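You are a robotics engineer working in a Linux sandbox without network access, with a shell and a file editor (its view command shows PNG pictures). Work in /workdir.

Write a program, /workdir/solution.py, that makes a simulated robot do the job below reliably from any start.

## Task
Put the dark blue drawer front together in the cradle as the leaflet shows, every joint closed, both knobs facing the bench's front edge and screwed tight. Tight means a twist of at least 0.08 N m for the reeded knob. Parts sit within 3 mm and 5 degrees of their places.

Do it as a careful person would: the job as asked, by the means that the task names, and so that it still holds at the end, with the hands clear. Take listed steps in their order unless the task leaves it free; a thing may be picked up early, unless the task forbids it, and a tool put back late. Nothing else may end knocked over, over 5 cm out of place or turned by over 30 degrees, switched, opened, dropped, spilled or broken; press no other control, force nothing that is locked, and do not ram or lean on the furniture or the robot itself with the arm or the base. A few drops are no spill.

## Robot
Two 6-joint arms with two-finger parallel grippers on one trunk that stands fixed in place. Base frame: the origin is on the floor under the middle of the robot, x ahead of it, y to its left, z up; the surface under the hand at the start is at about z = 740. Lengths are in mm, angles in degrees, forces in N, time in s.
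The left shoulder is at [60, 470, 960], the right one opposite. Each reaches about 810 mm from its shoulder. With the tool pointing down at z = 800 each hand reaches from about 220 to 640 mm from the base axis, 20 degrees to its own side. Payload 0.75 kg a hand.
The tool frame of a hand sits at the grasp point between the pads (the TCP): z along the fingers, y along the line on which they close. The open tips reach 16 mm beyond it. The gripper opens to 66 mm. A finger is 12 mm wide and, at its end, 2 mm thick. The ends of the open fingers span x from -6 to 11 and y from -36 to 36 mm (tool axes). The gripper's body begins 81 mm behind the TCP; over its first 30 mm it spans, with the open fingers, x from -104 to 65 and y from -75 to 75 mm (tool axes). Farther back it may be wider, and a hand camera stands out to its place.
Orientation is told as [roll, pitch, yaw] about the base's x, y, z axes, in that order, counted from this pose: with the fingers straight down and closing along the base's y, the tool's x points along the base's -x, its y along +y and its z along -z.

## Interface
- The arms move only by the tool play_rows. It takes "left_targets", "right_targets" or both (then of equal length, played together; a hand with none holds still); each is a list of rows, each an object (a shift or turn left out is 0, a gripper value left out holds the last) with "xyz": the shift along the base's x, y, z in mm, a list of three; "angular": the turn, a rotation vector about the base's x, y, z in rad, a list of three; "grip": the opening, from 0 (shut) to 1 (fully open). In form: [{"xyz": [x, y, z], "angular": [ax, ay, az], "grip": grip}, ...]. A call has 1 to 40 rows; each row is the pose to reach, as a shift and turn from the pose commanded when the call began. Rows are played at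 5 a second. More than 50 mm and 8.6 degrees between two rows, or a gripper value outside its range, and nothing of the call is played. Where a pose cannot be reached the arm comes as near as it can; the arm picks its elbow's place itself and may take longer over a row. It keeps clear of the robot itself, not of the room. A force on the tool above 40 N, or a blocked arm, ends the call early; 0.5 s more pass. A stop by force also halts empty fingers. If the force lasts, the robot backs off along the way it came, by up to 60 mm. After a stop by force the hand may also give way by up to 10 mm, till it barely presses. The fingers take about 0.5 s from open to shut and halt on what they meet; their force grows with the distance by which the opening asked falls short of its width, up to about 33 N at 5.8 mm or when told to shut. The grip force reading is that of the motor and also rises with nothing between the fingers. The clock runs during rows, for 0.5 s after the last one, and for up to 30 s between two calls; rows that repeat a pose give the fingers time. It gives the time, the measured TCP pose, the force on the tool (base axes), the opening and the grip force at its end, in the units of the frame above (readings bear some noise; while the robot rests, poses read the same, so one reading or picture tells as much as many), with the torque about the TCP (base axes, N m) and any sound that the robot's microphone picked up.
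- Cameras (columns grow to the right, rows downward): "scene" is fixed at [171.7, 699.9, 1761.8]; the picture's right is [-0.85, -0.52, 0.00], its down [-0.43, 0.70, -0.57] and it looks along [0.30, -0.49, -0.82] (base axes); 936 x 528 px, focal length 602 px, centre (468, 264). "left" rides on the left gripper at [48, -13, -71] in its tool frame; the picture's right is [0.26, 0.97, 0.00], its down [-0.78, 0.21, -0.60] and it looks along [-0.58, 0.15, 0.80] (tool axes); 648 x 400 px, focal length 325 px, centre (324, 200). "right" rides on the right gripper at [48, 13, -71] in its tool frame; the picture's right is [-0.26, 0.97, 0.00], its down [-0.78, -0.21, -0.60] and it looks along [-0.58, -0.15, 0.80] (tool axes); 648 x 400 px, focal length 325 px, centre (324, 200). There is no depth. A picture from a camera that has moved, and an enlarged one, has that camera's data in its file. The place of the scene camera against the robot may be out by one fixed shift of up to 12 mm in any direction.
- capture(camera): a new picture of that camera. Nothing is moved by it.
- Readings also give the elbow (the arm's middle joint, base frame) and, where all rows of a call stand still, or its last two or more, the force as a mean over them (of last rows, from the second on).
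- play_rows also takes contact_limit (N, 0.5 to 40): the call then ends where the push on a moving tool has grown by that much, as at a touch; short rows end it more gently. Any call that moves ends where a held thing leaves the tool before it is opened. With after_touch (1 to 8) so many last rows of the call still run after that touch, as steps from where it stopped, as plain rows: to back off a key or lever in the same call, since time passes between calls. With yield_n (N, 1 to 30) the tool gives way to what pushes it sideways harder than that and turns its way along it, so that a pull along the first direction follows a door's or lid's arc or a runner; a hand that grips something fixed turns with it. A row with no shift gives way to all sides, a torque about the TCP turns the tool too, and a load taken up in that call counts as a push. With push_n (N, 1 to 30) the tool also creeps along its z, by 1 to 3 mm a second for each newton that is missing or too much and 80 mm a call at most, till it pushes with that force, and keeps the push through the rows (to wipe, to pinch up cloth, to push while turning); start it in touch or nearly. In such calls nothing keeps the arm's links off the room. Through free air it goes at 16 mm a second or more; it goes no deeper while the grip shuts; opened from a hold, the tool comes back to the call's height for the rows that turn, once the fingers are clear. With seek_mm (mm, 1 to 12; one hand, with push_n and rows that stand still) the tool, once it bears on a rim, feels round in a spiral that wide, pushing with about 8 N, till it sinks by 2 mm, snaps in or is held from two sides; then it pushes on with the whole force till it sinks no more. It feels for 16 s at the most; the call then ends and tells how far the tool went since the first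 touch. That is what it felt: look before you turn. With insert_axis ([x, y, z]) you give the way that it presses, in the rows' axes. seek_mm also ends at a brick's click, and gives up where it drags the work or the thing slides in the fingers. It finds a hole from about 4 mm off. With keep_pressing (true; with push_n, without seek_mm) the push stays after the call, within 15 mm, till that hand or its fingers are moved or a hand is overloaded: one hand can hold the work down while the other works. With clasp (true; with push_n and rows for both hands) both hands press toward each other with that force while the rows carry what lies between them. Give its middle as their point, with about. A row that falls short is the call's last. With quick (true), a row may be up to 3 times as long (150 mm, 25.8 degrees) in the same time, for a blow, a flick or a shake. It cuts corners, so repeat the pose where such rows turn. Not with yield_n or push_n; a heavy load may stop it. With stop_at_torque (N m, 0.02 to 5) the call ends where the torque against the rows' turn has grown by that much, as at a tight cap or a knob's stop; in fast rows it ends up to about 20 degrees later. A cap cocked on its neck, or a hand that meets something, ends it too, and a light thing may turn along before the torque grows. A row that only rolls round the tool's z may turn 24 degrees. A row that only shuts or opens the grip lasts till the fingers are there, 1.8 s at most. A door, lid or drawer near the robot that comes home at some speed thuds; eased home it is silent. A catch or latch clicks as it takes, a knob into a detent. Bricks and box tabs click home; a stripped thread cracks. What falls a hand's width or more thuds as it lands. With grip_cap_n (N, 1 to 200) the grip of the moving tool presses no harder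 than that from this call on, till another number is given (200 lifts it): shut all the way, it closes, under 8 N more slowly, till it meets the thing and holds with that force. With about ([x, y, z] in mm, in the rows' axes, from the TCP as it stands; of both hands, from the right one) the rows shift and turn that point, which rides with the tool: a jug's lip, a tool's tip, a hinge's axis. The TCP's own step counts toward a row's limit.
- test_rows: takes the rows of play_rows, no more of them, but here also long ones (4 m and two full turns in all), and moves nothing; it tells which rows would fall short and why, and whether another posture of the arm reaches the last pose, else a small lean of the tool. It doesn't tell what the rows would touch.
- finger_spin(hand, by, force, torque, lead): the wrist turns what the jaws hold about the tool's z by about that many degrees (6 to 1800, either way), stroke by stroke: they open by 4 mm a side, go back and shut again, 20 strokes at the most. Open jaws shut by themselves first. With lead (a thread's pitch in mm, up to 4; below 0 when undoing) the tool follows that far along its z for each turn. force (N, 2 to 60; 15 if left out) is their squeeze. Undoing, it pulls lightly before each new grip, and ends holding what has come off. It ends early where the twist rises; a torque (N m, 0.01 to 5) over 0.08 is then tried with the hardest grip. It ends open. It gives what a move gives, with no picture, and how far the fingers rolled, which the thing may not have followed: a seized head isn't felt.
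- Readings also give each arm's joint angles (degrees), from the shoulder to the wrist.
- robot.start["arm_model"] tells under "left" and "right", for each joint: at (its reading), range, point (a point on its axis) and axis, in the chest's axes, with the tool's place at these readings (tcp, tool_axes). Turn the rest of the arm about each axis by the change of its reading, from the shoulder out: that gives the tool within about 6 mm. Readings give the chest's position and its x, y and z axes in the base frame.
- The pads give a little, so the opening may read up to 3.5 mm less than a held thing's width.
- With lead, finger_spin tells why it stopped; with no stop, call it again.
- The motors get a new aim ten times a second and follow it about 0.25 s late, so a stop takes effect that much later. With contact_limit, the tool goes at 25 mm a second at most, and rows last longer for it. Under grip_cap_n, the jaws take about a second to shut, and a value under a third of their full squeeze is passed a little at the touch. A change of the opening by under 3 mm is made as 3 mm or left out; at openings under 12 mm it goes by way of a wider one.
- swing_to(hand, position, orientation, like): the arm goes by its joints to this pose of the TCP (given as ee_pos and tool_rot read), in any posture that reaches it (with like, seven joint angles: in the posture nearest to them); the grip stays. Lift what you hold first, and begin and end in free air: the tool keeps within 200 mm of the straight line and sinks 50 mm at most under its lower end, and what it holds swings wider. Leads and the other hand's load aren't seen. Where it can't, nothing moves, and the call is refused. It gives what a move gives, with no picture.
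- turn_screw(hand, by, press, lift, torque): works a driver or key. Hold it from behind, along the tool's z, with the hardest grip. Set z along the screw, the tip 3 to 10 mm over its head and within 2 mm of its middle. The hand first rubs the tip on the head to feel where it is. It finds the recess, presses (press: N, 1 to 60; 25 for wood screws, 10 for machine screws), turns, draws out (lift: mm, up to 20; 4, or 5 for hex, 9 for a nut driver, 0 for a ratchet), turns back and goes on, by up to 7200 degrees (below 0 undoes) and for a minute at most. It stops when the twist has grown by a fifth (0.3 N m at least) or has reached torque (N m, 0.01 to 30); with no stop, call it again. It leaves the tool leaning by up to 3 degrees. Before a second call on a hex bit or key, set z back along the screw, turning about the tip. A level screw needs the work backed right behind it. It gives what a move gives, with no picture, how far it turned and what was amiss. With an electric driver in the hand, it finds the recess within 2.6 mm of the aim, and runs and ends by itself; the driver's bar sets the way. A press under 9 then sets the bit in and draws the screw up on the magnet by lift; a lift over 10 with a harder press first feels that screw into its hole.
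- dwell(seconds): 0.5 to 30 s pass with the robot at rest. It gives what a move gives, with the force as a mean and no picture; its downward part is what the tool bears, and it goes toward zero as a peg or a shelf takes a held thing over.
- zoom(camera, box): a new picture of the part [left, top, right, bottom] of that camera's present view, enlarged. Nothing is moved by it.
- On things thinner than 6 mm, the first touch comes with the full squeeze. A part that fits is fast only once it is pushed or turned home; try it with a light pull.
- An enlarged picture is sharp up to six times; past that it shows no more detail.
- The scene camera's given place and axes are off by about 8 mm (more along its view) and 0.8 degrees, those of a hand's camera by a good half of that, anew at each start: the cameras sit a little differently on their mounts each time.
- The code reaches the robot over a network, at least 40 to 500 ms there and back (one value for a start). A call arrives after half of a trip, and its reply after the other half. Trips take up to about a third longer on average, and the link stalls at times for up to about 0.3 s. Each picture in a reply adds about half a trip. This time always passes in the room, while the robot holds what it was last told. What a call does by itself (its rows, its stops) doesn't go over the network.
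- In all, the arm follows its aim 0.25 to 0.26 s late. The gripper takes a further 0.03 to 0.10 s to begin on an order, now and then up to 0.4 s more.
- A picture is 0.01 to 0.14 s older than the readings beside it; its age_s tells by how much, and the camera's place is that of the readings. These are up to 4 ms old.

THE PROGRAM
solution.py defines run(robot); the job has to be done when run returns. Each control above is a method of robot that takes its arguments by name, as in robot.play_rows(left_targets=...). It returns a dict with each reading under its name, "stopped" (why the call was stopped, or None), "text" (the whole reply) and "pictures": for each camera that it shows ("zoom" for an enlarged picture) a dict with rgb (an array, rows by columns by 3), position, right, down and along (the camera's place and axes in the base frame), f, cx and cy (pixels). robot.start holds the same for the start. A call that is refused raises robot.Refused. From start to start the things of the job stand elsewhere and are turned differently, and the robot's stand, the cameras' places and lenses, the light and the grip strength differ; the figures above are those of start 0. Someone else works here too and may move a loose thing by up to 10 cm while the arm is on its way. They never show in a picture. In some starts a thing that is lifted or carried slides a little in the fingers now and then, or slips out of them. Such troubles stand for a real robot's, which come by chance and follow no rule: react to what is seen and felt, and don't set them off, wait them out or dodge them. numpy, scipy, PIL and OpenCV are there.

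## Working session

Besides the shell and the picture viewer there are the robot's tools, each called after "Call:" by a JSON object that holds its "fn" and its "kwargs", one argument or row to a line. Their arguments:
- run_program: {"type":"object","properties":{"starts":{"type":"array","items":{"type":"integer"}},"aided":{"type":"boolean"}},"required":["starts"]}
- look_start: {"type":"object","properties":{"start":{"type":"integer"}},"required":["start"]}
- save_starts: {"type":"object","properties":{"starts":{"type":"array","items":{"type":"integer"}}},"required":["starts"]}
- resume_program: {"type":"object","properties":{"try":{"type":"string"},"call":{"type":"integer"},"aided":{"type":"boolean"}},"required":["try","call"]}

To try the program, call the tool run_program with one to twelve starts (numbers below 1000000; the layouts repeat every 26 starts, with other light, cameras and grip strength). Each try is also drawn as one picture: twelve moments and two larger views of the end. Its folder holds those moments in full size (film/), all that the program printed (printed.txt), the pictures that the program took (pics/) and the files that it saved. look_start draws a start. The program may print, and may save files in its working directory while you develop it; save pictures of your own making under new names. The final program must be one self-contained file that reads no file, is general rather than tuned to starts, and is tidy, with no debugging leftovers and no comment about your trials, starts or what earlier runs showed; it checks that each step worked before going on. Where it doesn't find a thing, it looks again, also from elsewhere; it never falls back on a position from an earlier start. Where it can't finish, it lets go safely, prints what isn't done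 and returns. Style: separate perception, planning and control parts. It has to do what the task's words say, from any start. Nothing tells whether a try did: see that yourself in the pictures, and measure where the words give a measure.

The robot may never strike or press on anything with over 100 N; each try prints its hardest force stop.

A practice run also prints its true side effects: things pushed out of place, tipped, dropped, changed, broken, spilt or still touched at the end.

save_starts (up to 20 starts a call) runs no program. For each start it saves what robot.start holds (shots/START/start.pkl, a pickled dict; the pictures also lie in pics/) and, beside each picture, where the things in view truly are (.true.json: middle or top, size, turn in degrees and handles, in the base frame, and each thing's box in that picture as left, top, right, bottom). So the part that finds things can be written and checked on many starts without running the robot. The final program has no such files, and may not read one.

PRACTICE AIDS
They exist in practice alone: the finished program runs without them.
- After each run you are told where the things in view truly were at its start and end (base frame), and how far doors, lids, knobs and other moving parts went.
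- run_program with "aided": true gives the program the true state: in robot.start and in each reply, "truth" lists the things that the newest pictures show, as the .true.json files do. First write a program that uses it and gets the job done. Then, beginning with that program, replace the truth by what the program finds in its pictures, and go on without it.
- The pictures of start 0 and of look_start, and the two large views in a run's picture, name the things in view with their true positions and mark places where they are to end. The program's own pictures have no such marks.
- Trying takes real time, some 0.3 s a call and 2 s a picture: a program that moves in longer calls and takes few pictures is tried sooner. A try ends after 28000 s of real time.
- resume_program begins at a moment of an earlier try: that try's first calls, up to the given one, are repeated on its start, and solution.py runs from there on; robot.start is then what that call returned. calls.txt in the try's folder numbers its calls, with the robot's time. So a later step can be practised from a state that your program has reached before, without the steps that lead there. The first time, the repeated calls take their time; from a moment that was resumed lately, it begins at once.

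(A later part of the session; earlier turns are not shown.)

```bash
cd /workdir && cat dev/y_debug.py | sed -n 1,190p; ls runs/036_start217 | grep -v -E "look|state" ; grep -il -E "crack|thud" runs/036_start*/*.txt
```

```text
# ---- development only ----
import glob, io, pickle, re, sys, time
np.set_printoptions(precision=1, suppress=True, linewidth=220)
G = globals()
def _registry():
    R = {}
    for k, v in G.items():
        if isinstance(v, type) and v.__module__ == G["__name__"]: R["c:" + k] = v
        elif isinstance(v, Kind): R["k:" + k] = v; R["s:" + k] = v.shape
        elif isinstance(v, Shape): R["h:" + k] = v
    for k, v in FINGERS.items(): R[f"f:{k}"] = v
    R["robot"] = G.get("ROBOT_NOW", R)
    return R
def dumps(obj):
    ids = {id(v): k for k, v in _registry().items()}
    f = io.BytesIO(); p = pickle.Pickler(f); p.persistent_id = lambda o: ids.get(id(o)); p.dump(obj); return f.getvalue()
def loads(b):
    R = _registry(); u = pickle.Unpickler(io.BytesIO(b)); u.persistent_load = R.__getitem__; return u.load()
class Counting:
    def __init__(self, robot):
        self._r, self.start, self.Refused, self.n, self.last = robot, robot.start, robot.Refused, 0, robot.start; self.time = robot.start['time']
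    def __getattr__(self, name):
        def call(**kw):
            self.n += 1; self.last = r = getattr(self._r, name)(**kw); self.time = r.get('time', self.time)
            if "truth" in r:
                tt = r["truth"]; TRUTH["raw"] = tt
                if name in ("capture", "zoom"): TRUTH["now"] = (TRUTH.get("now", []) if TRUTH.get("n") == self.n - 1 else []) + [x for x in tt if "centre" in x]; TRUTH["n"] = self.n
            if r.get("stopped") or name in ("finger_spin",) or re.search("sound|hear|crack|click|thud|out of reach", r["text"]): say("  !", name, r.get("stopped"), "|", " ".join(l for l in r["text"].split("\n") if "out of reach" in l or not re.match(r"(left|right|time|chest)", l))[:420])
            return r
        return call
def say(*a):
    r = G.get("ROBOT_NOW")
    if not r: return print(*a)
    with open("log.txt", "a") as f: print("[%d %.0f]" % (r.n, r.time), *a, file=f)
def overlay(rgb, E, gam=0.7):
    im = np.ascontiguousarray((255 * (rgb / 255.) ** gam).astype(np.uint8))
    for e in E:
        t = e.misfit(np.zeros_like(e.pixels), np.full(len(e.pixels), 1.5))[1] if hasattr(e, "offsets") else np.ones(len(e.pixels))
        for u, n, tt, f in zip(e.pixels, e.normal, t, e.firm):
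            c = ((0, 255, 0) if f else (0, 220, 255)) if tt > 0.2 else (255, 0, 0)
            tn = np.array([n[1], -n[0]]) * 2
            cv2.line(im, tuple((16 * (u - tn)).astype(int).tolist()), tuple((16 * (u + tn)).astype(int).tolist()), c, 1, cv2.LINE_AA, 4)
    return im
def wrap(cls, name):
    def deco(f):
        old = getattr(cls, name); setattr(cls, name, lambda *a, **k: f(old, *a, **k))
    return deco
@wrap(Scene, "view")
def _(old, self, camera, raw, *a, **k):
    v = old(self, camera, raw, *a, **k); v.picture.rgb = raw["rgb"]; v.picture.info = {k: x for k, x in raw.items() if k != "rgb"}
    v.picture.call = G["ROBOT_NOW"].n if "ROBOT_NOW" in G else 0
    return v
def draw(scene, views):
    ims = []
    for v in views:
        f = Fit(scene.belief, [v.with_bodies(scene.bodies())], [t.frame for t in scene.things]); f._sample()
        for e in f.edges: e.search(4, 9)
        im = overlay(v.picture.rgb, f.edges); ims.append(cv2.resize(im, None, fx=400 / im.shape[0], fy=400 / im.shape[0], interpolation=cv2.INTER_AREA))
    return np.hstack(ims)
def stash(tag, scene, views, extra=None):
    keep = [(v.picture.rgb, v.picture.channels) for v in views]
    for v in views: v.picture.rgb = v.picture.channels = None
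    open(f"{tag}.pkl", "wb").write(dumps((scene, views, extra)))
    for v, k in zip(views, keep): v.picture.rgb, v.picture.channels = k
def describe(scene):
    return " ".join("%s%s" % (t.kind.name[:2] + t.name.split()[1], scene.pose(t)[:3, 3].round().astype(int)) for t in scene.things)
SUP = []
@wrap(Scene, "fit")
def _(old, self, views, things, *a):
    f = old(self, views, things, *a); c = sum(f.counts.values(), np.zeros(2)); SUP.append("%d/%d" % tuple(c)); return f
TRUTH = {}
def errs(scene, watched):
    tr = TRUTH.get("now")
    if not tr: return ""
    def err(t):
        c = apply(scene.pose(t), (t.kind.probes.min(0) + t.kind.probes.max(0)) / 2)
        m = min(tr, key=lambda x: np.linalg.norm(np.array(x["centre"]) - c)); return c - m["centre"]
    ref = [t for t in scene.things if t.placed and t.kind is RAIL][:1]
    return "ERR " + " ".join(str(err(t) - (err(ref[0]) if ref and t is not ref[0] else 0)) for t in watched)
@wrap(Scene, "track")
def _(old, self, views, watched):
    if "ROBOT_NOW" not in G: return old(self, views, watched)
    n = G["ROBOT_NOW"].n; stash(f"look{n:04d}", self, views, watched); before = {t: self.pose(t) for t in self.things}; held = {t: self.belief.values[t.name] for t in watched}
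    SUP.clear(); r = old(self, views, watched)
    cv2.imwrite(f"look{n:04d}.jpg", draw(self, views)[..., ::-1])
    gone = [t.name for t in before if t not in self.things]
    say("    look", " ".join("%s d%.1f/%.1f" % (t.name, gap(held[t], self.belief.values[t.name])[0], gap(held[t], self.belief.values[t.name])[1] / DEG) for t in watched), " ".join(SUP), "LOST" * bool(r), "GONE %s" % gone if gone else "", errs(self, watched))
    return r
@wrap(Scene, "survey")
def _(old, self, views):
    if "ROBOT_NOW" not in G: return old(self, views)
    n = G["ROBOT_NOW"].n; stash(f"survey{n:04d}", self, views); t0 = time.process_time()
    r = old(self, views); say("survey tied", len(r), "of", len(views), describe(self), self.missing(), "%.0fs" % (time.process_time() - t0))
    return r
def checkpoint(job):
    r = G["ROBOT_NOW"]
    if "time" not in r.last: r.dwell(seconds=0.5)
    say("checkpoint"); open("state%04d_t%.2f.pkl" % (r.n, r.last["time"]), "wb").write(dumps(job))
def restore(robot):
    """The job as it was saved at the moment that this run resumes."""
    G["ROBOT_NOW"] = r = Counting(robot)
    if robot.start["time"] > 0:
        start = os.getcwd().split("start")[-1].split("_")[0]
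        f = sorted(glob.glob("/workdir/runs/*start%s*/state*_t%.2f.pkl" % (start, robot.start["time"])))[-1]
        r.n = int(f.split("state")[-1][:4]); print("resumed", f)
        return r, loads(open(f, "rb").read())
    return r, None
def gd(g): return 'w%d at%s z%s x%s'%(g.width,g.tool[:3,3].round(),g.tool[:3,2].round(1),g.tool[:3,0].round(1))
@wrap(Fitter,"pick")
def _(old,self,thing,o):
    say("PICK",thing.name,o.arm.hand,gd(o.grasp),"cost %.1f"%o.cost,"q",(o.arm.q/DEG).round(),getattr(o,'slot',None) and o.slot.title); old(self,thing,o); say("  held",gd(self.grasp_of(thing)),"width",self.scene.opening[o.arm.hand])
@wrap(Fitter,"pass_on")
def _(old,self,thing,o):
    say("PASS",thing.name,gd(o.grasp),"cost %.1f"%o.cost,o.pose[:3,3]); old(self,thing,o); say("  held",gd(self.grasp_of(thing)),"width",self.scene.opening[thing.holder])
@wrap(Fitter,"lay_down")
def _(old,self,thing,o):
    say("LAY",thing.name,o.pose[:3,3],"cost %.1f"%o.cost); old(self,thing,o)
@wrap(Fitter,"insert")
def _(old,self,slot,thing,o):
    say("INSERT",slot.title,thing.holder,"cost %.1f"%o.cost,"q",(o.arm.q/DEG).round()); return old(self,slot,thing,o)
@wrap(Fitter,"offsets")
def _(old,self,slot,thing,*a):
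    r=old(self,slot,thing,*a); K=slot.socket(self.scene.pose); T=inverse(K)@self.scene.pose(thing); B=inverse(self.scene.pose(self.scene.cradle))@K
    say("    lift %.1f..%.1f aside %.1f"%(r[0].min(),r[0].max(),np.linalg.norm(r[1],axis=1).max()),(T[:3,3]-slot.offset[:3,3]),"rot",rotation_vector(T[:3,:3]@slot.offset[:3,:3].T)/DEG,"lean %.1f"%(np.arcsin(B[0,2])/DEG),"F",np.array(self.arms.reply[thing.holder+"_ft_force"]).round() if thing.holder else ""); return r
@wrap(Fitter,"step_in")
def _(old,self,slot,thing,entry,nudge):
    say("  STEP",slot.title,entry,nudge); return old(self,slot,thing,entry,nudge)
@wrap(Fitter,"push_home")
def _(old,self,slot,thing,force):
    say("  PUSH",slot.title,force); return old(self,slot,thing,force)
@wrap(Fitter,"twist")
def _(old,self,hand,moves,sq):
    r=old(self,hand,moves,sq); say("  twist",[(o,round(a/DEG)) for o,a in moves],sq,"%.2f"%r,self.scene.opening[hand],self.arms.reply[hand+"_ee_pos"]); return r
@wrap(Fitter,"pull_tight")
def _(old,self,*a):
    r=old(self,*a); say("TIGHT",r); return r
@wrap(Fitter,"reseat")
def _(old,self,slot):
    say("RESEAT",slot.title); return old(self,slot)
@wrap(Fitter,"tighten")
def _(old,self,slot,rail):
    say("TIGHTEN",slot.title); return old(self,slot,rail)
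@wrap(Fitter,"steady")
def _(old,self,o,rail,cams):
    say("STEADY",o.arm.hand,gd(o.grasp),"cost %.1f"%o.cost); old(self,o,rail,cams); S=self.scene; h=o.arm.hand
    say("  steady miss",(S.tool(h)-rail.nominal(S.pose(S.cradle))@o.grasp.tool)[:3,3],"F",self.arms.reply[h+"_ft_force"])
@wrap(Job,"inspect")
def _(old,self):
    r=old(self); c=self.scene.pose(self.scene.cradle)
    say("INSPECT",[s.title for s in r[0]],[s.title for s in r[1]],"%.1f"%r[2]," ".join(str((inverse(c)@self.scene.pose(s.thing))[:3,3]-s.nominal(np.eye(4))[:3,3]) for s in self.slots if s.thing))
    say("  TRUE",sorted({(x["name"].split()[-1][:2],*map(int,x["centre"])) for x in TRUTH.get("now",[]) if x["name"]!="leaflet"})); return r
@wrap(Job,"advance")
def _(old,self):
    if self.scene.things: checkpoint(self)
    return old(self)
@wrap(Job,"recover")
def _(old,self,trouble):
    import traceback
    say("SETBACK",repr(trouble)[:110],[f.name for f in traceback.extract_tb(trouble.__traceback__) if f.name not in ("<lambda>","_")][2:]); return old(self,trouble)
@wrap(Fitter,"centre_on")
def _(old,self,hand,slot):
    r=old(self,hand,slot); S=self.scene; say("  knob lift %.1f at"%r,apply(inverse(slot.nominal(S.pose(S.cradle))),S.pose(slot.thing)[:3,3]),"true",sorted({(x["name"].split()[-1][:2],*map(int,x["centre"])) for x in TRUTH.get("now",[]) if x["name"].split()[-1] in ("panel","knob","rail")}),"F other",self.arms.reply[other(hand)+"_ft_force"]); return r
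@wrap(Hands,"settle")
def _(old,self,hand,tool,points,tol,*a,**k):
    ms=[]; g=self.glide
    def gl(h,t): ms.append((self.scene.tool(hand)-tool)[:3,3]); g(h,t)
    self.glide=gl
    try: old(self,hand,tool,points,tol,*a,**k)
    finally: del self.glide
    if len(ms)>2: say("    settle",*ms,(self.scene.tool(hand)-tool)[:3,3],"F",np.array(self.arms.reply[hand+"_ft_force"]).round())
def upgrade(job):
    """Brings a job that was saved by older code up to date."""
    if not hasattr(job,"top"):
        new=assembly()
        for a,b in zip(sum(job.steps,[]),sum(new,[])): b.thing,b.fast=a.thing,getattr(a,"fast",bool(a.thing))
        job.steps=new; job.slots=[s for st in new[1:] for s in st]; job.top=new[-2][0]; job.faults=[]; job.moved=set(); job.steadying=None
        for t in job.scene.things:
            if t.grasp: t.grasp.planned=True
    for k,v in dict(failures=0,reseatings=0,straightenings=0,stale=False).items(): job.__dict__.setdefault(k,v)
    job.scene.__dict__.setdefault("fallen",set())
    job.room.__dict__.setdefault("margins",2)
    if not hasattr(job,"room"):
        job.room=Room(job.middle); job.leaflet=None
        if job.back is not None: job.room.back=job.back
    return job
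calls.txt
film
film.png
log.txt
pics
printed.txt
solution.py
survey0011.pkl
```

```bash
cd /workdir && awk '/TIGHTEN left/,/TIGHT True/' runs/036_start217/log.txt | grep -v -E "look|LOOK" | cut -c1-170 | tail -60
```

```text
[437 548]   steady miss [ 0.8 -0.4 -1.6] F [9.1, 15.2, 19.3]
[443 553]     lift 3.9..4.6 aside 2.1 [-4.3 -1.9 -0.9] rot [-0.1 -0.6  1.2] lean -0.2 F 
[443 553]   knob lift 4.3 at [-4.6  0.1 -1.3] true [] F other [6.4, 13.4, 19.8]
[444 556]   twist [(39.0, 165), (0, 39)] 8 0.06 29.2 [445.0, 216.2, 857.0]
[445 561]   twist [(39.0, 165), (0, 39)] 8 0.03 29.3 [445.3, 216.0, 856.4]
[446 566]   twist [(39.0, 165), (0, 39)] 8 0.02 29.5 [445.5, 215.8, 856.5]
[447 570]   twist [(39.0, 165), (0, 39)] 8 0.03 29.2 [445.5, 215.7, 856.5]
[448 575]   twist [(39.0, 165), (0, 39)] 8 0.04 29.5 [445.5, 215.8, 856.6]
[451 577]     lift 3.4..4.2 aside 2.7 [-3.8 -2.6 -0.9] rot [-0.1 -0.9  1.2] lean -0.1 F 
[451 577]   knob lift 3.8 at [-4.  -0.6 -1.4] true [] F other [0.0, 5.6, 17.0]
[452 582]   twist [(39.0, 165), (0, 39)] 8 0.05 29.3 [443.4, 214.7, 856.4]
[453 586]   twist [(39.0, 165), (0, 39)] 8 0.03 29.3 [443.2, 214.8, 856.5]
[454 591]   twist [(39.0, 165), (0, 39)] 8 0.04 29.5 [443.0, 214.7, 856.7]
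[455 595]   twist [(39.0, 165), (0, 39)] 8 0.02 29.0 [443.1, 214.4, 857.5]
[458 598]     lift 2.5..3.1 aside 2.2 [-2.8 -2.1 -0.8] rot [-0.1 -1.1  0.5] lean 0.0 F 
[458 598]   knob lift 2.8 at [-2.9 -0.1 -1.2] true [] F other [-1.3, 5.6, 16.3]
[459 602]   twist [(39.0, 165), (0, 39)] 8 0.00 29.3 [447.1, 215.2, 856.7]
[460 607]   twist [(39.0, 165), (0, 39)] 8 0.07 29.2 [447.6, 214.7, 856.5]
[463 609]     lift 2.1..2.9 aside 3.0 [-2.5 -2.9 -0.7] rot [-0.1 -1.1  0.9] lean -0.1 F 
[463 609]   knob lift 2.5 at [-2.7 -0.9 -1.1] true [] F other [-1.2, 5.8, 17.5]
[464 613]   twist [(39.0, 165), (0, 39)] 8 0.02 29.3 [445.0, 215.0, 856.2]
[465 618]   twist [(39.0, 165), (0, 39)] 8 0.03 29.2 [444.7, 214.8, 856.2]
[466 622]   twist [(39.0, 165), (0, 39)] 8 -0.01 29.5 [444.8, 214.7, 856.8]
[470 625]     lift 1.4..2.0 aside 2.4 [-1.7 -2.3 -0.8] rot [-0.1 -1.2  0.5] lean 0.1 F 
[470 625]   knob lift 1.7 at [-1.6 -0.3 -1.2] true [] F other [-1.8, 5.4, 17.4]
[471 628]   twist [(39.0, 165), (0, 165)] 14 -0.02 29.2 [446.9, 215.7, 857.4]
[472 629]   twist [(0, 144)] 14 0.02 29.2 [446.9, 215.8, 857.5]
[473 630]   twist [(0, 123)] 14 0.03 29.2 [446.9, 216.0, 857.5]
[474 631]   twist [(0, 102)] 14 0.04 29.2 [446.9, 215.9, 857.3]
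[475 632]   twist [(0, 81)] 14 0.02 29.2 [446.9, 215.9, 857.1]
[476 633]   twist [(0, 60)] 14 0.03 29.0 [446.8, 216.0, 856.9]
[477 634]   twist [(0, 39)] 14 0.05 29.0 [446.6, 216.3, 856.6]
[480 636]     lift 0.9..1.6 aside 1.8 [-1.2 -1.6 -0.7] rot [-0.  -1.5  0.3] lean -0.1 F 
[480 636]   knob lift 1.2 at [-1.5  0.4 -1.1] true [] F other [-1.1, 6.3, 17.3]
[481 640]   twist [(39.0, 165), (0, 165)] 14 -0.07 29.0 [446.9, 215.3, 856.2]
[482 641]   twist [(0, 144)] 14 0.00 29.0 [447.1, 215.2, 856.3]
[483 642]   twist [(0, 123)] 14 0.02 29.0 [447.2, 215.1, 856.3]
[484 643]   twist [(0, 102)] 14 0.01 29.0 [447.3, 214.7, 856.5]
[485 644]   twist [(0, 81)] 14 0.01 29.0 [447.3, 214.6, 856.5]
[486 645]   twist [(0, 60)] 14 0.02 29.0 [447.4, 214.6, 856.4]
[487 646]   twist [(0, 39)] 14 0.03 29.0 [447.4, 214.5, 856.4]
[489 647]     lift 0.8..1.6 aside 2.8 [-1.2 -2.7 -0.7] rot [-0.1 -1.3  0.9] lean 0.2 F 
[489 647]   knob lift 1.2 at [-1.1 -0.8 -1.1] true [] F other [-1.9, 5.5, 17.6]
[490 650]   twist [(39.0, 165), (0, 165)] 14 -0.05 29.0 [447.4, 214.6, 856.2]
[491 651]   twist [(0, 144)] 14 0.02 29.0 [447.4, 214.7, 856.2]
[492 652]   twist [(0, 123)] 14 0.07 29.0 [447.5, 214.7, 856.3]
[493 654]   twist [(0, 102)] 14 0.17 29.0 [447.6, 214.9, 856.3]
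[495 655]     lift -0.0..0.5 aside 3.3 [-0.3 -3.1 -1. ] rot [-0.1 -0.8  0.7] lean -0.1 F 
[495 655]   knob lift 0.3 at [-0.5 -1.2 -1.4] true [] F other [-1.5, 6.4, 17.8]
[496 656]   twist [(39.0, 165)] 200 -0.04 39.1 [447.4, 214.5, 856.1]
[497 658]   twist [(0, 164)] 200 0.19 28.4 [447.3, 214.8, 855.9]
[498 658]   twist [(0, 163)] 200 0.17 28.4 [447.4, 214.8, 855.9]
[499 659]   twist [(0, 162)] 200 0.20 28.4 [447.4, 214.7, 855.9]
[500 660]   twist [(0, 161)] 200 0.20 28.4 [447.4, 214.7, 855.9]
[501 661]   twist [(0, 160)] 200 0.22 28.4 [447.4, 214.6, 855.9]
[502 662]   twist [(0, 158)] 200 0.21 28.4 [447.4, 214.6, 855.9]
[503 663]   twist [(0, 157)] 200 0.18 28.4 [447.4, 214.6, 856.0]
[504 664]   twist [(0, 156)] 200 0.18 28.4 [447.4, 214.6, 856.0]
[505 665]   twist [(0, 155)] 200 0.37 28.4 [447.4, 214.5, 856.1]
[505 665] TIGHT True
```

```bash
cd /workdir && cat dev/g_plan.py | head -c 29000
```

```text
# ======================================================================================
# Planning: keeping clear of things
# ======================================================================================

USUAL_LOW = np.array([-95, -52, 30, -163, 18, -165]) * DEG
USUAL_HIGH = np.array([97, 62, 165, 163, 108, 165]) * DEG
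STRETCH = np.array([6, 6, 3, 6, 6, 6]) * DEG
LEVERS = np.array([750, 750, 550, 330, 350, 200])
AT_WORK, IN_TRANSIT = np.array([7.0, 0.4, -1.0, 0.0]), np.array([25.0, 18.0, 15.0, 55.0])
RANDOM = np.random.default_rng(0)


def strain(q):
    """A cost that grows from 0 to 1 for each joint that nears an end of its usual range."""
    return (np.clip(1 - np.minimum(q - USUAL_LOW, USUAL_HIGH - q) / (22 * DEG), 0, 1) ** 2).sum()


def exposure(points):
    """A cost for holding a part so that, if it slips out, it falls far, off the bench or out of reach."""
    x, _, z = points.mean(0)
    overhang = BENCH_FRONT + 40 - points[:, 0].min()
    return max(abs(x - 460) - 100, 0) / 40 + max(z - 870, 0) / 150 + max(overhang, 0) / 80


def joint_path(start, waypoints, stride):
    """Joint angles for rows that pass some waypoints, with about `stride` mm between them."""
    path = []
    for end in waypoints:
        count = int(np.linalg.norm((end - start) * LEVERS) / stride) + 1
        path += [start + (end - start) * k / count for k in range(1, count + 1)] + [end]
        start = end
    return path


def block_distances(points, blocks):
    """The distance of each point from the nearest of some blocks (axes, centres and half sizes)."""
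    axes, centres, halves = blocks
    beyond = np.abs((points - centres[:, None]) @ axes) - halves[:, None]
    outside = np.maximum(beyond, 0)
    return (np.sqrt(np.einsum("bpk,bpk->bp", outside, outside)) + np.minimum(beyond.max(2), 0)).min(0)


def stacked(placed):
    """The blocks of some (pose, blocks) pairs as three arrays."""
    rows = [(T[:3, :3], apply(T, centre), half) for T, blocks in placed for centre, half in blocks]
    return [np.array(column) for column in zip(*rows)]


class Arm:
    """An arm at true joint angles q, with its opening and the kind of thing that it holds at `hold`."""

    LINKS = np.array([(1 - t, t, 0) for t in (0.4, 0.6, 0.8, 1)]
                     + [(0, 1 - t, t) for t in (0.17, 0.33, 0.5, 0.67, 0.83)])
    LINK_RADIUS, SHOULDER_RADIUS, LEAST_REACH = 48.0, 125.0, 70.0

    def __init__(self, hand, q, shift, opening, kind=None, hold=None):
        self.hand, self.q, self.shift, self.opening, self.kind, self.hold = hand, q, shift, opening, kind, hold
        self.posture = Posture(hand, q)
        self.tool = shifted(self.posture.tool, shift)

    def at(self, q):
        return Arm(self.hand, q, self.shift, self.opening, self.kind, self.hold)

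    def reaching(self, tool, slack=0.0):
        """The arm with its tool at this pose, or None if that is out of its usual range."""
        q = joint_angles(self.hand, shifted(tool, -self.shift))
        if q is None or (q < USUAL_LOW - slack).any() or (q > USUAL_HIGH + slack).any():
            return None
        return self.at(q)

    def holding(self, opening, kind=None, hold=None):
        return Arm(self.hand, self.q, self.shift, opening, kind, hold)

    def balls(self):
        """Centres and radii that cover the links, the hand, the fingers and the load, and where these start."""
        joints = np.array([self.posture.shoulder, self.posture.elbow, self.posture.wrist]) + self.shift
        spheres = HAND_SPHERES[self.hand]
        local = [spheres[:, :3]] + [probes + side * self.opening / 2 * EY for side, probes in FINGER_PROBES.items()]
        centres = np.vstack([self.LINKS @ joints, apply(self.tool, np.vstack(local))])
        starts = [0, len(self.LINKS) + len(spheres), len(centres)]
        load = apply(self.tool @ self.hold, self.kind.probes) if self.kind else [1e4 * (EX + EZ)]
        centres = np.vstack([centres, load])
        radii = np.zeros(len(centres))
        radii[:starts[1]] = np.r_[np.full(len(self.LINKS), self.LINK_RADIUS), spheres[:, 3]]
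        return centres, radii, starts

    def from_itself(self):
        """How far the hand and its load are from the robot's own body, and the wrist from being over the shoulder."""
        (centres, radii, starts), posture, links = self.balls, self.posture, len(self.LINKS)
        outer = np.r_[starts[1] - 4:starts[1], starts[2]:len(centres)]
        from_links = (cdist(centres[outer], centres[:links - 1]).min(1) - radii[outer]).min() - self.LINK_RADIUS
        from_shoulder = np.linalg.norm(centres - posture.shoulder, axis=1) - self.SHOULDER_RADIUS
        from_trunk = np.minimum(from_shoulder, centres[:, 0])
        reach = (posture.wrist - posture.shoulder) @ cross(posture.axes[1], EZ)
        return min(from_links, (from_trunk - radii)[links:].min(), reach - self.LEAST_REACH)

    def from_arm(self, arm):
        """The distance of each of this arm's balls from another arm and its load."""
        centres, radii, starts = arm.balls
        distances = (cdist(self.balls[0], centres[:starts[2]]) - np.maximum(radii[:starts[2]], 4)).min(1)
        distances[:self.balls[2][1]] -= 6
        if arm.kind:
            load = stacked([(arm.tool @ arm.hold, arm.kind.blocks)])
            distances = np.minimum(distances, block_distances(self.balls[0], load))
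        return distances


class Room:
    """What stands still round the work: the robot's stand, the bench with its ends, and the leaflet."""

    YS = np.arange(-1000.0, 1001, 20)
    FLOOR = [PLATFORM, (np.array([BENCH_FRONT + 500, 0, BENCH_Z - 50]), np.array([500, 1500, 50]))]

    def __init__(self, middle, leaflet=None, used=None):
        """Where the leaflet isn't known, the bench counts as free only as far back as the points `used` lie on it."""
        self.middle, self.margins = middle, 2
        self.back = np.full(len(self.YS), 520.0 if leaflet is None else 790.0)
        self.placed = [(np.eye(4), self.FLOOR)] + [(leaflet, LEAFLET.blocks)] * (leaflet is not None)
        if leaflet is None and used is not None:
            aside = np.maximum(np.abs(self.YS[:, None] - used[:, 1]) - 60, 0)
            self.back = np.maximum((used[:, 0] + 15 - 0.5 * aside).max(1), np.median(used[:, 0]) + 60)

    def widen(self):
        """Gives up half of the margin that is kept from the leaflet, or from where it may be; twice at most."""
        if self.margins:
            self.margins, self.back = self.margins - 1, self.back + 10
            self.placed[1:] = [(T @ pose(None, 10 * EX), blocks) for T, blocks in self.placed[1:]]

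    def within(self, points):
        """How far some points are from the ends and the back of the free space."""
        x, y, z = points.T
        behind = 0.9 * (np.interp(y, self.YS, self.back) - x) + 0.45 * (z - BENCH_Z)
        return np.minimum(760 - np.abs(y - self.middle), np.maximum(behind, z - 1030))


class Workspace:
    """What the arms must keep clear of: the room, the things and each other."""

    def __init__(self, things, arms, room):
        """things maps each thing that isn't held to its pose."""
        self.things, self.arms, self.room = things, arms, room
        self.blocks = stacked(room.placed + [(T, thing.kind.blocks) for thing, T in things.items()])

    def with_thing(self, thing, T=None):
        """The same with a thing put elsewhere, or taken away."""
        things = {t: P for t, P in {**self.things, thing: T}.items() if P is not None}
        return Workspace(things, self.arms, self.room)

    def with_arms(self, *arms):
        return Workspace(self.things, arms, self.room)

    def clearance(self, arm):
        """The free distance round an arm's body, its fingers and its load, and how far over the bench the load is."""
        centres, radii, starts = arm.balls
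        free = np.minimum(block_distances(centres, self.blocks), self.room.within(centres))
        for near in self.arms:
            if near.hand != arm.hand:
                free = np.minimum(free, arm.from_arm(near))
        clear = np.minimum.reduceat(free - radii, starts)
        clear[0] = min(clear[0], arm.from_itself() + 10)
        return np.r_[clear, centres[starts[2]:, 0].mean() - BENCH_FRONT if arm.kind else np.inf]

    def along(self, arm, tools, need, slack=0.0):
        """The arm at each of some tool poses and its least clearance; None if one is out of reach or too tight."""
        arms = []
        for tool in tools:
            there = arm.reaching(tool, slack)
            if there is None or arms and np.abs(there.q - arms[-1].q).max() > 2:
                return None
            arms.append(there)
        least = np.full(4, np.inf)
        for step in arms:
            least = np.minimum(least, self.clearance(step))
            if (least < need).any():
                return None
        return arms, least

    def stroke(self, arm):
        """The angles of the last joint between which the hand can roll freely, in the clockwise order."""
        ends, need = [], min(18, self.clearance(arm)[0] - 1)
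        for step in np.array([-1, 1]) * SIDE[arm.hand] * 6 * DEG:
            q = arm.q
            while abs(q[5] + step) < 168 * DEG and self.clearance(arm.at(q + step * np.eye(6)[5]))[0] > need:
                q = q + step * np.eye(6)[5]
            ends.append(q[5])
        return ends

    def _share_free(self, arm, start, end, need):
        """The share of a straight move of the joints that is free."""
        length, done, safe = np.abs(end - start) @ LEVERS + 1e-6, 0.0, 0.0
        while True:
            spare = (self.clearance(arm.at(start + done * (end - start))) - need).min()
            if spare < 0:
                return safe
            if done == 1:
                return 1.0
            safe, done = done, min(1.0, done + max(1.5 * spare, 20) / length)

    def route(self, arm, goal):
        """Joint angles that lead the arm to the goal by free straight moves, or None."""
        need = np.minimum(IN_TRANSIT, np.minimum(self.clearance(arm), self.clearance(arm.at(goal))) - 2)
        if self._share_free(arm, arm.q, goal, need) == 1:
            return [goal]
        routes = itertools.takewhile(bool, (self._detour(arm, goal, need) for _ in range(5 if arm.kind else 2)))
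        return min(routes, key=lambda route: self._risk(arm, route), default=None)

    @staticmethod
    def _risk(arm, route):
        """A cost for a route's length, the more so where the load is exposed."""
        steps = [arm.at(q) for q in joint_path(arm.q, route, 50)]
        return sum(1 + exposure(apply(step.tool @ arm.hold, arm.kind.probes)) if arm.kind else 1 for step in steps)

    def _detour(self, arm, goal, need):
        """A way round what is in between, found by growing a random tree from each end."""
        trees = [[[arm.q]], [[goal]]]
        for count in range(600):
            width = min(0.15 + count / 150, 1) * np.array([0.6, 0.6, 0.6, 1.2, 0.7, 1.5])
            target = arm.q + RANDOM.random() * (goal - arm.q) + width * (RANDOM.normal(size=6) - (0, 0.6, 0.3, 0, 0, 0))
            target, paths = np.clip(target, USUAL_LOW, USUAL_HIGH), {}
            for k in (count % 2, 1 - count % 2):
                path = min(trees[k], key=lambda nodes: np.abs(nodes[-1] - target) @ LEVERS)
                share = self._share_free(arm, path[-1], target, need)
                if share < 1:
                    share *= 0.8
                target = path[-1] + share * (target - path[-1])
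                paths[k] = path + [target]
                if share > 0.05:
                    trees[k].append(paths[k])
            if share == 1:
                return self._shortened(arm, paths[0] + paths[1][-2::-1], need)[1:]
        return None

    def _shortened(self, arm, path, need):
        for _ in range(4):
            k = 1
            while k < len(path) - 1:
                before, after = path[k - 1], path[k + 1]
                eased = (path[k] + (before + after) / 2) / 2
                if self._share_free(arm, before, after, need) == 1:
                    del path[k]
                    continue
                if self._share_free(arm, before, eased, need) == self._share_free(arm, eased, after, need) == 1:
                    path[k] = eased
                k += 1
        return path


# ======================================================================================
# Planning: grasps
# ======================================================================================


class Grasp:
    """A way to hold a part: the tool's pose in the part's axes, the way in, the part's width there and a cost."""

    squared = None

    def __init__(self, tool, into, width, cost, planned=True):
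        self.tool, self.hold, self.into, self.width, self.cost = tool, inverse(tool), into, width, cost
        self.opening, self.planned = min(width + 18, FULL_OPENING), planned

    @property
    def swivels(self):
        """Whether this is a hold on a panel's stud, round which the panel turns easily."""
        return self.width < 6

    def measured(self, hold):
        """The same grasp with the part where it truly sits in the hand."""
        return Grasp(inverse(hold), self.into, self.width, self.cost, False)

    def turned(self, turn):
        """The grasp that a turn of the part's axes makes of this one."""
        return Grasp(turn @ self.tool, turn[:3, :3] @ self.into, self.width, self.cost, self.planned)

    def askew(self, angle):
        """This grasp with the pads at an angle to the part; as they shut, it becomes the grasp `squared`."""
        spot = self.tool @ PAD_SPOT
        grasp = self.turned(spot @ pose(rot_x(angle)) @ inverse(spot))
        grasp.squared, grasp.cost = self, self.cost + 1 + 4 * abs(angle)
        return grasp

    def approach(self, T):
        """The tool's poses on a part at T, and on the way out from there.

        A level way out from a stud or knob that points level soon bends up, along the panel's face.
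        """
        way = -T[:3, :3] @ unit(self.into + self.tool[:3, 2])
        level = abs(way[2]) < 0.15 and abs(T[2, 0]) < 0.15 and self.width < 45 and abs(self.into[0]) > 0.5
        return [shifted(T @ self.tool, by) for by in (0, 20 * way, 22 * way + 45 * EZ if level else 48 * way)]


def pinches(centre, into, closing, room, width, leans, cost=0.0, off_axis=3.5):
    """Grasps on a spot, with fingertips that go `room` beyond it, leaning about the line on which they close."""
    grasps = []
    for flip, lean in itertools.product((-1, 1), {sign * lean * DEG for lean in leans for sign in (-1, 1)}):
        R = rotation(lean * closing) @ axes_from(into, flip * closing)
        beyond = min((room - 5 * abs(np.sin(lean))) / np.cos(lean), 14)
        grasps.append(Grasp(pose(R, centre - R @ (off_axis, 0, 16 - beyond)), into, width, cost + 0.8 * lean ** 2))
    return grasps


def rail_grasps():
    grasps = []
    for s, y in itertools.product((-1, 1), (0, -28, 28)):
        grasps += pinches(np.array([0, y, s * 9]), -s * EZ, EX, 13, 20, (0, 15, 30, 45), abs(y) / 50)
        grasps += pinches(y * EY, -s * EX, EZ, 7.5, 45, (0, 20, 35), abs(y) / 50)
    return grasps


def upright_grasps():
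    grasps = []
    for s in (-1, 1):
        for z in (0, -18, 18):
            grasps += pinches(z * EZ, -s * EX, EY, 7.5, 45, (0, 15, 27, 40), abs(z) / 100)
        grasps += pinches(s * 30 * EZ, -s * EZ, EX, 12, 20, (0, 20, 40, 55, 70))
    return grasps


def panel_grasps():
    grasps = []
    for turn in np.arange(0, 180, 22.5) * DEG:
        grasps += pinches(-11.4 * EX, EX, rot_x(turn) @ EY, 6.4, 5, (0, 15, 28, 40, 47))
    for s in (-1, 1):
        grasps += pinches(s * 43 * EZ, -s * EZ, EX, 12, 8, (0, 20, 35, 50))
    return grasps


def knob_grasps():
    """Grasps on the rim of the cap: from its top, from the side of the foot, and across a knob that has toppled."""
    grasps = pinches(-22 * EX, -EZ, EY, 9, KNOB_WIDTH, (0, 15, 30), 1, 0)
    for closing in (rot_x(turn * DEG) @ EY for turn in range(0, 180, 30)):
        grasps += pinches(-22 * EX, EX, closing, 9, KNOB_WIDTH, (0, 20, 35, 43), 0, 0)
        grasps += pinches(-21 * EX, -EX, closing, 6, KNOB_WIDTH, (0, 20, 35), 0.5, 0)
    return grasps


GRASPS = {"rail": rail_grasps(), "upright": upright_grasps(), "panel": panel_grasps(), "knob": knob_grasps()}
KNOB_GRIP = 28.5
STEADYING_GRASPS = [grasp for y in range(-160, 161, 40)
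                    for grasp in pinches(np.array([0, y, -9]), EZ, EX, 13, 20, (0, 20, 35, 45, 55))]
SCREWING_GRASPS = [Grasp(pose(axes_from(EX, rot_x(turn * DEG) @ EY), -KNOB_GRIP * EX), EX, KNOB_WIDTH, 0)
                   for turn in range(0, 360, 30)]


# ======================================================================================
# Planning: how a part gets to its place
# ======================================================================================


class Slot:
    """A place of the finished front: a pose on another slot's part, reached by going along `way`.

    On its way the part goes into something at each of its entries: a distance from home, with the direction
    in which the fit is close there. The parts in the slots `guides` lead it, a push takes it as far as `stop`,
    and a knob is then started on its thread by way of `rolls`.
    """

    def __init__(self, title, kind, base, offset, entries, guides=(), way=-EZ, stop=0.0):
        self.title, self.kind, self.base, self.offset, self.way = title, kind, base, offset, way
        self.entries, self.depth, self.guides, self.stop = entries, max(entries, default=0), guides, stop
        self.thing, self.fast, self.rolls = None, False, [roll * DEG for roll in (30, 60, 90) if kind is KNOB]
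        self.family = "upright" if kind in (STILE, MUNTIN) else kind.name

    def nominal(self, cradle):
        """The part's pose in the finished front, for a cradle at this pose."""
        return self.base.nominal(cradle) @ self.offset if self.base else cradle

    def leading_points(self):
        """The points of the part that enter first."""
        ahead = self.kind.probes @ (self.way @ self.offset[:3, :3])
        return self.kind.probes[ahead > ahead.max() - 1]

    def raised(self, lift):
        """The part's pose on its base when it is still so far from home."""
        return shifted(self.offset, -lift * self.way)

    def staging(self):
        """The part's pose on its base at the end of its way through free air."""
        return shifted(self.raised(self.depth + 12), (25 + 25 * self.way[0]) * EZ)

    def socket(self, poses):
        """The pose that the base would have if the guides, whose poses are given by thing, stood on it exactly."""
        if not self.guides:
            return poses(self.base.thing)
        points = np.array([(0, y, z) for z in (-60, 60) for y in (-12, 12)])
        return best_fit(np.vstack([apply(slot.offset, points) for slot in self.guides]),
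                        np.vstack([apply(poses(slot.thing), points) for slot in self.guides]),
                        np.tile([0.1, 0.1, 1, 1], len(self.guides)))

    def grooved(self, lift):
        """Whether the slot's tenons are well in their groove so far from home; the work then leans with the hand."""
        return TENON in self.entries and lift < TENON - 5

    def upright_socket(self, poses, cradle):
        """The socket as it would be if the work stood upright."""
        upright = self.base.nominal(cradle)
        T = inverse(upright) @ self.socket(poses)
        return upright @ pose(rot_x(rotation_vector(T[:3, :3])[0]), T[:3, 3] * (0, 1, 1))

    def nudges(self, entry):
        """The shifts with which to try an entry, one after the other."""
        close = self.entries[entry]
        return [a * close + b * cross(self.way, close)
                for a, b in ((0, 0), (0, 0), (0, 0), (1.6, 0), (-1.6, 0), (0, 1.6), (0, -1.6), (3, 0), (-3, 0))]


def assembly():
    """The leaflet's steps, each a list of slots; the first slot is the cradle itself."""
    height, mortise = (RAIL_HEIGHT + UPRIGHT_HEIGHT) / 2, {TENON: EX, TENON - GROOVE: EY}
    cradle = Slot("cradle", CRADLE, None, None, {})
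    rail = Slot("bottom rail", RAIL, cradle, pose(None, (PLATE + RAIL_HEIGHT / 2) * EZ), {22: EX})
    stiles = [Slot(hand + " stile", STILE, rail, pose(rot_z(np.pi * (s < 0)), (0, -s * STILE_Y, height)), mortise)
              for hand, s in SIDE.items()]
    muntin = Slot("muntin", MUNTIN, rail, pose(None, height * EZ), mortise)
    panels = [Slot(hand + " panel", PANEL, rail, pose(None, (0, -s * PANEL_Y, height)), {129: EY, 109: EX},
                   [stile, muntin]) for (hand, s), stile in zip(SIDE.items(), stiles)]
    top = Slot("top rail", RAIL, rail, shifted(HALF_TURN_X, 2 * height * EZ), mortise, stiles + [muntin])
    knobs = [Slot(hand + " knob", KNOB, panel, pose(None, -4 * EX), {STUD: EZ}, way=EX, stop=THREAD - 1)
             for hand, panel in zip(SIDE, panels)]
    return [[cradle], [rail], stiles, [muntin], panels, [top], knobs]


class Option:
    """A way to do something with one hand, and what it costs."""

    def __init__(self, cost, arm, grasp, **details):
        self.cost, self.arm, self.grasp = cost, arm, grasp
        self.__dict__.update(details)


def cheapest(options):
    return min((option for option in options if option), key=lambda option: option.cost, default=None)


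def effort(arms, clear):
    """The cost of some postures and of their least clearance."""
    return max(strain(arm.q) for arm in arms) + 1.5 * np.exp(-(clear[0] - AT_WORK[0]) / 12)


class Planner:
    """Chooses hands, grasps and meeting places for one part that is to go into one slot."""

    def __init__(self, space, thing, slot=None, avoid=()):
        self.space, self.arms = space.with_arms(*avoid).with_thing(thing), {arm.hand: arm for arm in space.arms}
        self.thing, self.slot, self.grasps, self.start = thing, slot, GRASPS[thing.family], space.things.get(thing)

    def reach(self, hand, grasp, T, slack=0.0):
        """Going in to the part at T with open fingers, or out again. Fingers that have held it are clear of it."""
        arm, tools = self.arms[hand].holding(grasp.opening), grasp.approach(T)
        if not arm.reaching(tools[0], slack):
            return None
        space = self.space.with_thing(self.thing, T) if grasp.planned else self.space
        going = space.along(arm, tools, AT_WORK, slack)
        return going and Option(grasp.cost + effort(*going), going[0][-1], grasp, at=going[0][0])

    def pick(self, hand, grasp, T, slack=0.0):
        """Taking the part from where it rests at T."""
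        option = self.reach(hand, grasp, T, slack)
        lifting = option and self.space.along(option.at.holding(grasp.width, self.thing.kind, grasp.hold),
                                              [shifted(T @ grasp.tool, 45 * EZ)], AT_WORK, slack)
        if not lifting:
            return None
        option.cost += max(strain(lifting[0][0].q) - strain(option.at.q), 0)
        return option

    def put(self, hand, grasp, slack=0.0):
        """The best way to bring the part home in this grasp; `turn` is the symmetry that it uses."""
        slot, options = self.slot, []
        if slot.kind is KNOB and grasp.tool[0, 2] < np.cos(28 * DEG):
            return None
        arm, base = self.arms[hand].holding(grasp.width, slot.kind, grasp.hold), self.space.things[slot.base.thing]
        poses = [slot.offset, slot.staging(), slot.raised(slot.depth / 2), slot.raised(slot.depth + 12)]
        poses += [slot.offset @ pose(rot_x(roll)) for roll in slot.rolls]
        for turn in slot.kind.symmetries:
            tools = [base @ T @ turn @ grasp.tool for T in poses]
            going = self.space.along(arm, tools, AT_WORK - (0, 0, np.inf, 0), slack)
            leaving = going and self.reach(hand, grasp, base @ poses[-1 if slot.kind is KNOB else 0] @ turn, slack)
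            if leaving:
                options.append(Option(max(effort(*going), leaving.cost - grasp.cost), going[0][1], grasp, turn=turn))
        return cheapest(options)

    def puts(self):
        """The ways to bring the part home, by hand and grasp; stretched if there are no others."""
        for slack in (0, STRETCH / 2) if self.slot else ():
            options = list(filter(None, (self.put(hand, grasp, slack) for hand in SIDE for grasp in self.grasps)))
            if options:
                return {(option.arm.hand, option.grasp): option for option in options}
        return {}

    def picks(self, stretching=True):
        """The ways to take the part from where it is, cheapest first; stretched or askew if there are no others."""
        options = [self.pick(hand, grasp, self.start) for hand in SIDE for grasp in self.grasps]
        if stretching and not any(options):
            options = [self.pick(hand, grasp.askew(angle * DEG), self.start, STRETCH)
                       for hand in SIDE for grasp in self.grasps for angle in (0, -7, 7, -14, 14)]
        return sorted(filter(None, options), key=lambda option: option.cost)

    def direct(self, picks):
        """The best of some picks after which the same hand can put the part home."""
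        return cheapest(Option(pick.cost + self.puts[key].cost, pick.arm, pick.grasp) for pick in picks
                        if (key := (pick.arm.hand, pick.grasp.squared or pick.grasp)) in self.puts)

    def best_pick(self):
        """The pick that leads home best: directly, through the other hand, or else by way of the bench."""
        picks = self.picks()
        options = [self.direct(picks)]
        if not options[0] or options[0].cost > 2:
            for hand in SIDE:
                for pick in [pick for pick in picks if pick.arm.hand == hand][:8]:
                    meeting = self.handover(pick.arm, pick.grasp.squared or pick.grasp, 200)
                    if meeting:
                        options.append(Option(0.5 + pick.cost + meeting.cost, pick.arm, pick.grasp))
        return cheapest(options) or cheapest(Option(pick.cost + 6, pick.arm, pick.grasp) for pick in picks)

    def handover(self, arm, grasp, tries=1200):
        """Where the part, held by an arm in this grasp, can pass to the other hand in a grasp that leads home.

        A knob that only this hand can put home passes all the same, to be laid down the right way up.
        """
        hand, kind, meetings = arm.hand, self.thing.kind, []
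        takers = [put for (taker, _), put in self.puts.items() if taker != hand]
        if not takers and kind is KNOB:
            takers = self.puts.values()
        takers = sorted((put for put in takers if not put.grasp.swivels and self._compatible(hand, grasp, put.grasp)),
                        key=lambda put: put.cost + put.grasp.cost)[:10]
        giver, taker = arm.holding(grasp.width, kind, grasp.hold), self.arms[other(hand)]
        for _ in range(tries * bool(takers)):
            R = axes_from(RANDOM.normal((0.3, 0.7 * SIDE[hand], -0.5), 0.4), RANDOM.normal(size=3))
            T = pose(R @ grasp.hold[:3, :3], RANDOM.uniform((335, -110, 860), (470, 110, 1060)))
            first = giver.reaching(T @ grasp.tool)
            over_front = max(T[0, 3] + 80 - self.space.things[self.slot.base.thing][0, 3], 0)
            risk = 0.6 * exposure(apply(T, kind.probes)) + over_front / 100
            for put in takers if first else ():
                second = taker.reaching(T @ put.grasp.tool)
                if second:
                    ways = np.abs(first.q - arm.q) + np.abs(second.q - put.arm.q) * (put.arm.hand != hand)
                    cost = put.cost + put.grasp.cost + strain(first.q) + strain(second.q) + risk + ways @ LEVERS / 3000
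                    meetings.append(Option(cost, first, put.grasp, pose=T))
        for meeting in sorted(meetings, key=lambda option: option.cost)[:60]:
            T, taking = meeting.pose, meeting.grasp
            if (self.space.clearance(meeting.arm) < IN_TRANSIT + 5).any():
                continue
            space = self.space.with_arms(meeting.arm)
            coming = space.along(taker.holding(taking.opening), taking.approach(T), AT_WORK + (3, 4, 0, 0))
            holder = coming and coming[0][0].holding(taking.width)
            if coming and self.space.with_arms(holder).along(giver.holding(grasp.opening), grasp.approach(T), AT_WORK):
                return meeting
        return None

    def _compatible(self, hand, grasp, taking):
        """Whether two hands can be on the part in these grasps at once."""
        def points(hand, grasp):
            tips = [probes + side * grasp.opening / 2 * EY for side, probes in FINGER_PROBES.items()]
            balls = np.vstack([HAND_SPHERES[hand] + (0, 0, 0, 7)] + [np.c_[tip, np.full(len(tip), 7)] for tip in tips])
            return apply(grasp.tool, balls[:, :3]), balls[:, 3]

        (a, ra), (b, rb) = points(hand, grasp), points(other(hand), taking)
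        return (cdist(a, b) - ra[:, None] - rb
```

```bash
cd /workdir && cat dev/g_plan.py | tail -c +29001; ./b.sh dev/[a-k]_*.py; grep -n -i -E "print\(|open\(|pickle|truth|debug|trial|start[0-9]|todo|imwrite|# " solution.py | grep -v "# ====" | cut -c1-160
```

```text
).min() > 3

    def regrasp(self):
        """A hold on the part, which stands in its slot, in which it can be brought home."""
        options = []
        for (hand, _), put in self.puts.items():
            option = self.reach(hand, put.grasp.turned(put.turn), self.start, 4 * DEG)
            options.append(option and Option(option.cost + put.cost, option.arm, option.grasp))
        return cheapest(options)

    def resting_place(self, hand, grasp, is_bare):
        """Where to lay the part down so that it is out of the way and easy to take.

        If there is no such place, it may go closer to others, and be set down on an edge, more and more aslant.
        """
        kind, options = self.thing.kind, []
        others = [column[len(Room.FLOOR):] for column in self.space.blocks]
        for count in range(30000):
            careless = count > 14000
            if careless and options or sum(option.cost < 1.6 + len(options) / 40 for option in options) >= 4:
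                break
            slant = max(count - 20000, 0) / 10000 * RANDOM.uniform(-0.7, 0.7, 3) * (1, 1, 0)
            attitude = rotation(slant) @ kind.rests[count % len(kind.rests)]
            place = RANDOM.uniform((BENCH_FRONT + 25, -560, 0), (640, 560, 8 * careless))
            T = pose(rot_z(RANDOM.uniform(-np.pi, np.pi)) @ attitude,
                     place + (0, self.space.room.middle, BENCH_Z - (kind.shape.points @ attitude[2]).min()))
            points = apply(T, kind.probes)
            if not is_bare(points) or block_distances(points, others).min() < (8 if careless else 22):
                continue
            down = self.pick(hand, grasp, T, 8 * DEG * careless)
            if down:
                options.append(Option(down.cost + self.onward_cost(T) + abs(place[1]) / 800, down.arm, grasp, pose=T))
        return cheapest(options)

    def onward_cost(self, T):
        """What it costs to go on with the part from where it rests at T: home if that can be, or else a step nearer."""
        picks = filter(None, (self.pick(*key, T) for key in self.puts or itertools.product(SIDE, self.grasps)))
        onward = (self.direct if self.slot else cheapest)(picks)
        if onward:
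            return onward.cost
        ways = {tuple(grasp.into) for _, grasp in self.puts}
        grasps = [grasp for grasp in self.grasps if tuple(grasp.into) in ways]
        return 5 if any(self.pick(hand, grasp, T) for hand in SIDE for grasp in grasps) else 7


def rail_hold(space, rail, hand, y, avoid=()):
    """How a hand can take hold of the top rail of the front, near a given y."""
    planner = Planner(space, rail, None, avoid)
    options = [option for grasp in STEADYING_GRASPS if (option := planner.reach(hand, grasp, planner.start))]
    for option in options:
        option.cost += abs(option.at.tool[1, 3] - y) / 150
    return cheapest(options)


def screwing(space, slot, rail, cradle):
    """How to screw a slot's knob tight: an option for the hand that turns it, and one for the other on the top rail."""
    panel = slot.base.nominal(cradle)
    planner, turners = Planner(space.with_thing(slot.base.thing, panel), slot.thing), []
    for hand, grasp in itertools.product(SIDE, SCREWING_GRASPS):
        option = planner.reach(hand, grasp, panel @ slot.raised(THREAD / 2), 8 * DEG)
        if option:
            start, end = planner.space.stroke(option.at)
            option.cost += 3 - abs(end - start) + 0.3 * abs(option.at.q[5] - (start + end) / 2)
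            option.sweep = [option.at.at(np.r_[option.at.q[:5], roll]) for roll in np.linspace(start, end, 7)]
            turners.append(option)
    plans = []
    for turner in filter(None, (cheapest(option for option in turners if option.arm.hand == hand) for hand in SIDE)):
        holder = rail_hold(space, rail, other(turner.arm.hand), turner.at.tool[1, 3] + 30, turner.sweep + [turner.arm])
        plans.append((turner.cost + (holder.cost if holder else 6), turner, holder))
    return min(plans, key=lambda plan: plan[0])[1:] if plans else (None, None)


def built(space, slots, cradle):
    """The workspace as it will be when some more slots are filled."""
    for slot in slots:
        if not slot.thing:
            space = space.with_thing(Thing(slot.title, slot.family, slot.kind), slot.nominal(cradle))
    return space


def shut_in(space, thing, slots, cradle):
    """Whether a loose part lies where some slots are, or would be hard to take once they are filled."""
    T = space.things[thing]
    places = stacked([(shifted(slot.nominal(cradle), lift * EZ), slot.kind.blocks)
                      for slot in slots for lift in (0, 30)])
    if block_distances(apply(T, thing.kind.probes), places).min() < 8:
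        return True
    later = cheapest(Planner(built(space, slots, cradle), thing).picks(stretching=False))
    if later and later.cost < 1.5:
        return False
    now = cheapest(Planner(space, thing).picks())
    return bool(now) and (not later or later.cost > now.cost + 0.5)


def obstacles(space, thing):
    """The loose parts without which a part could be taken."""
    T = space.things[thing]
    return [part for part, there in space.things.items() if part is not thing and not part.placed
            and gap(there, T)[0] < 320 and Planner(space.with_thing(part), thing).picks()]


def viewpoint(space, arm, mount, points, hidden, facing=None, across=None, nearest=130, suits=None):
    """A posture from which the arm's camera sees some points.

    hidden(arm, eye) tells the share of them that is hidden. The camera stands within 50 degrees of the
    direction `facing`, and rather at a right angle to the direction `across`; `suits` can rule directions out.
    """
    centre, options = points.mean(0), []
    aim = rot_x(-12 * DEG)
    for _ in range(2500):
        direction, distance = unit(RANDOM.normal(size=3)), nearest * RANDOM.uniform(1, 1.8) ** 2
        direction[2] = abs(direction[2])
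        if facing is not None:
            direction = unit(facing + 0.75 * direction)
        camera = pose(axes_from(-direction, RANDOM.normal(size=3)) @ aim, centre + distance * direction)
        there = (not suits or suits(direction)) and arm.reaching(camera @ inverse(mount))
        if there:
            cost = distance / 200 + strain(there.q) + np.abs(there.q - arm.q) @ LEVERS / 2500
            cost += direction[2] ** 2 + (0 if across is None else 1.5 * (direction @ across) ** 2)
            options.append(Option(cost, there, None, eye=camera[:3, 3]))
    best = None
    for option in sorted(options, key=lambda option: option.cost):
        if best and option.cost > best.cost:
            break
        if (space.clearance(option.arm) > IN_TRANSIT + 3).all():
            option.cost += 4 * hidden(option.arm, option.eye)
            best = cheapest([best, option])
    return best and best.arm
22:# Geometry
186:# Models: the robot
268:# Models: what things look like
293:# Models: the parts. Their axes are those of the finished front: x to its back, y to the left, z up.
352:# Models: the robot's body
397:# Perception: pictures, and the edges that a model should show in them
580:# Perception: the joint estimate of all poses and of the robot's own errors
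884:# Perception: finding things anywhere on the bench
1078:# Perception: the scene as it is known
1242:    # Views
1354:    # Telling parts apart
1406:    # Finding things
1598:# Planning: keeping clear of things
1846:# Planning: grasps
1943:# Planning: how a part gets to its place
2287:# Control: driving the soft arms
2447:# Control: moving and looking
2497:    # Moves
2581:    # Looks
2690:# Control: taking, passing on and fitting parts
2773:    # Fitting a part into its slot
2972:    # Screwing a knob tight
3115:# Control: the job
3270:        print(f"Setback: {trouble}")
3314:    print(job.report())
```

```bash
cd /workdir && ./b.sh dev/[a-z]_*.py && cat dev/z_run.py
```

```text
def run(robot):
    import traceback
    robot,job=restore(robot)
    try:
        job=upgrade(job or Job(robot)); job.SETBACKS=7; job.PIECES_OF_WORK=36
        job.carry_out(); say("END",job.report()); print(job.report())
    except Exception:
        say("CRASH",traceback.format_exc()[-900:]); print(traceback.format_exc().strip().split("\n")[-1]); checkpoint(job)
```

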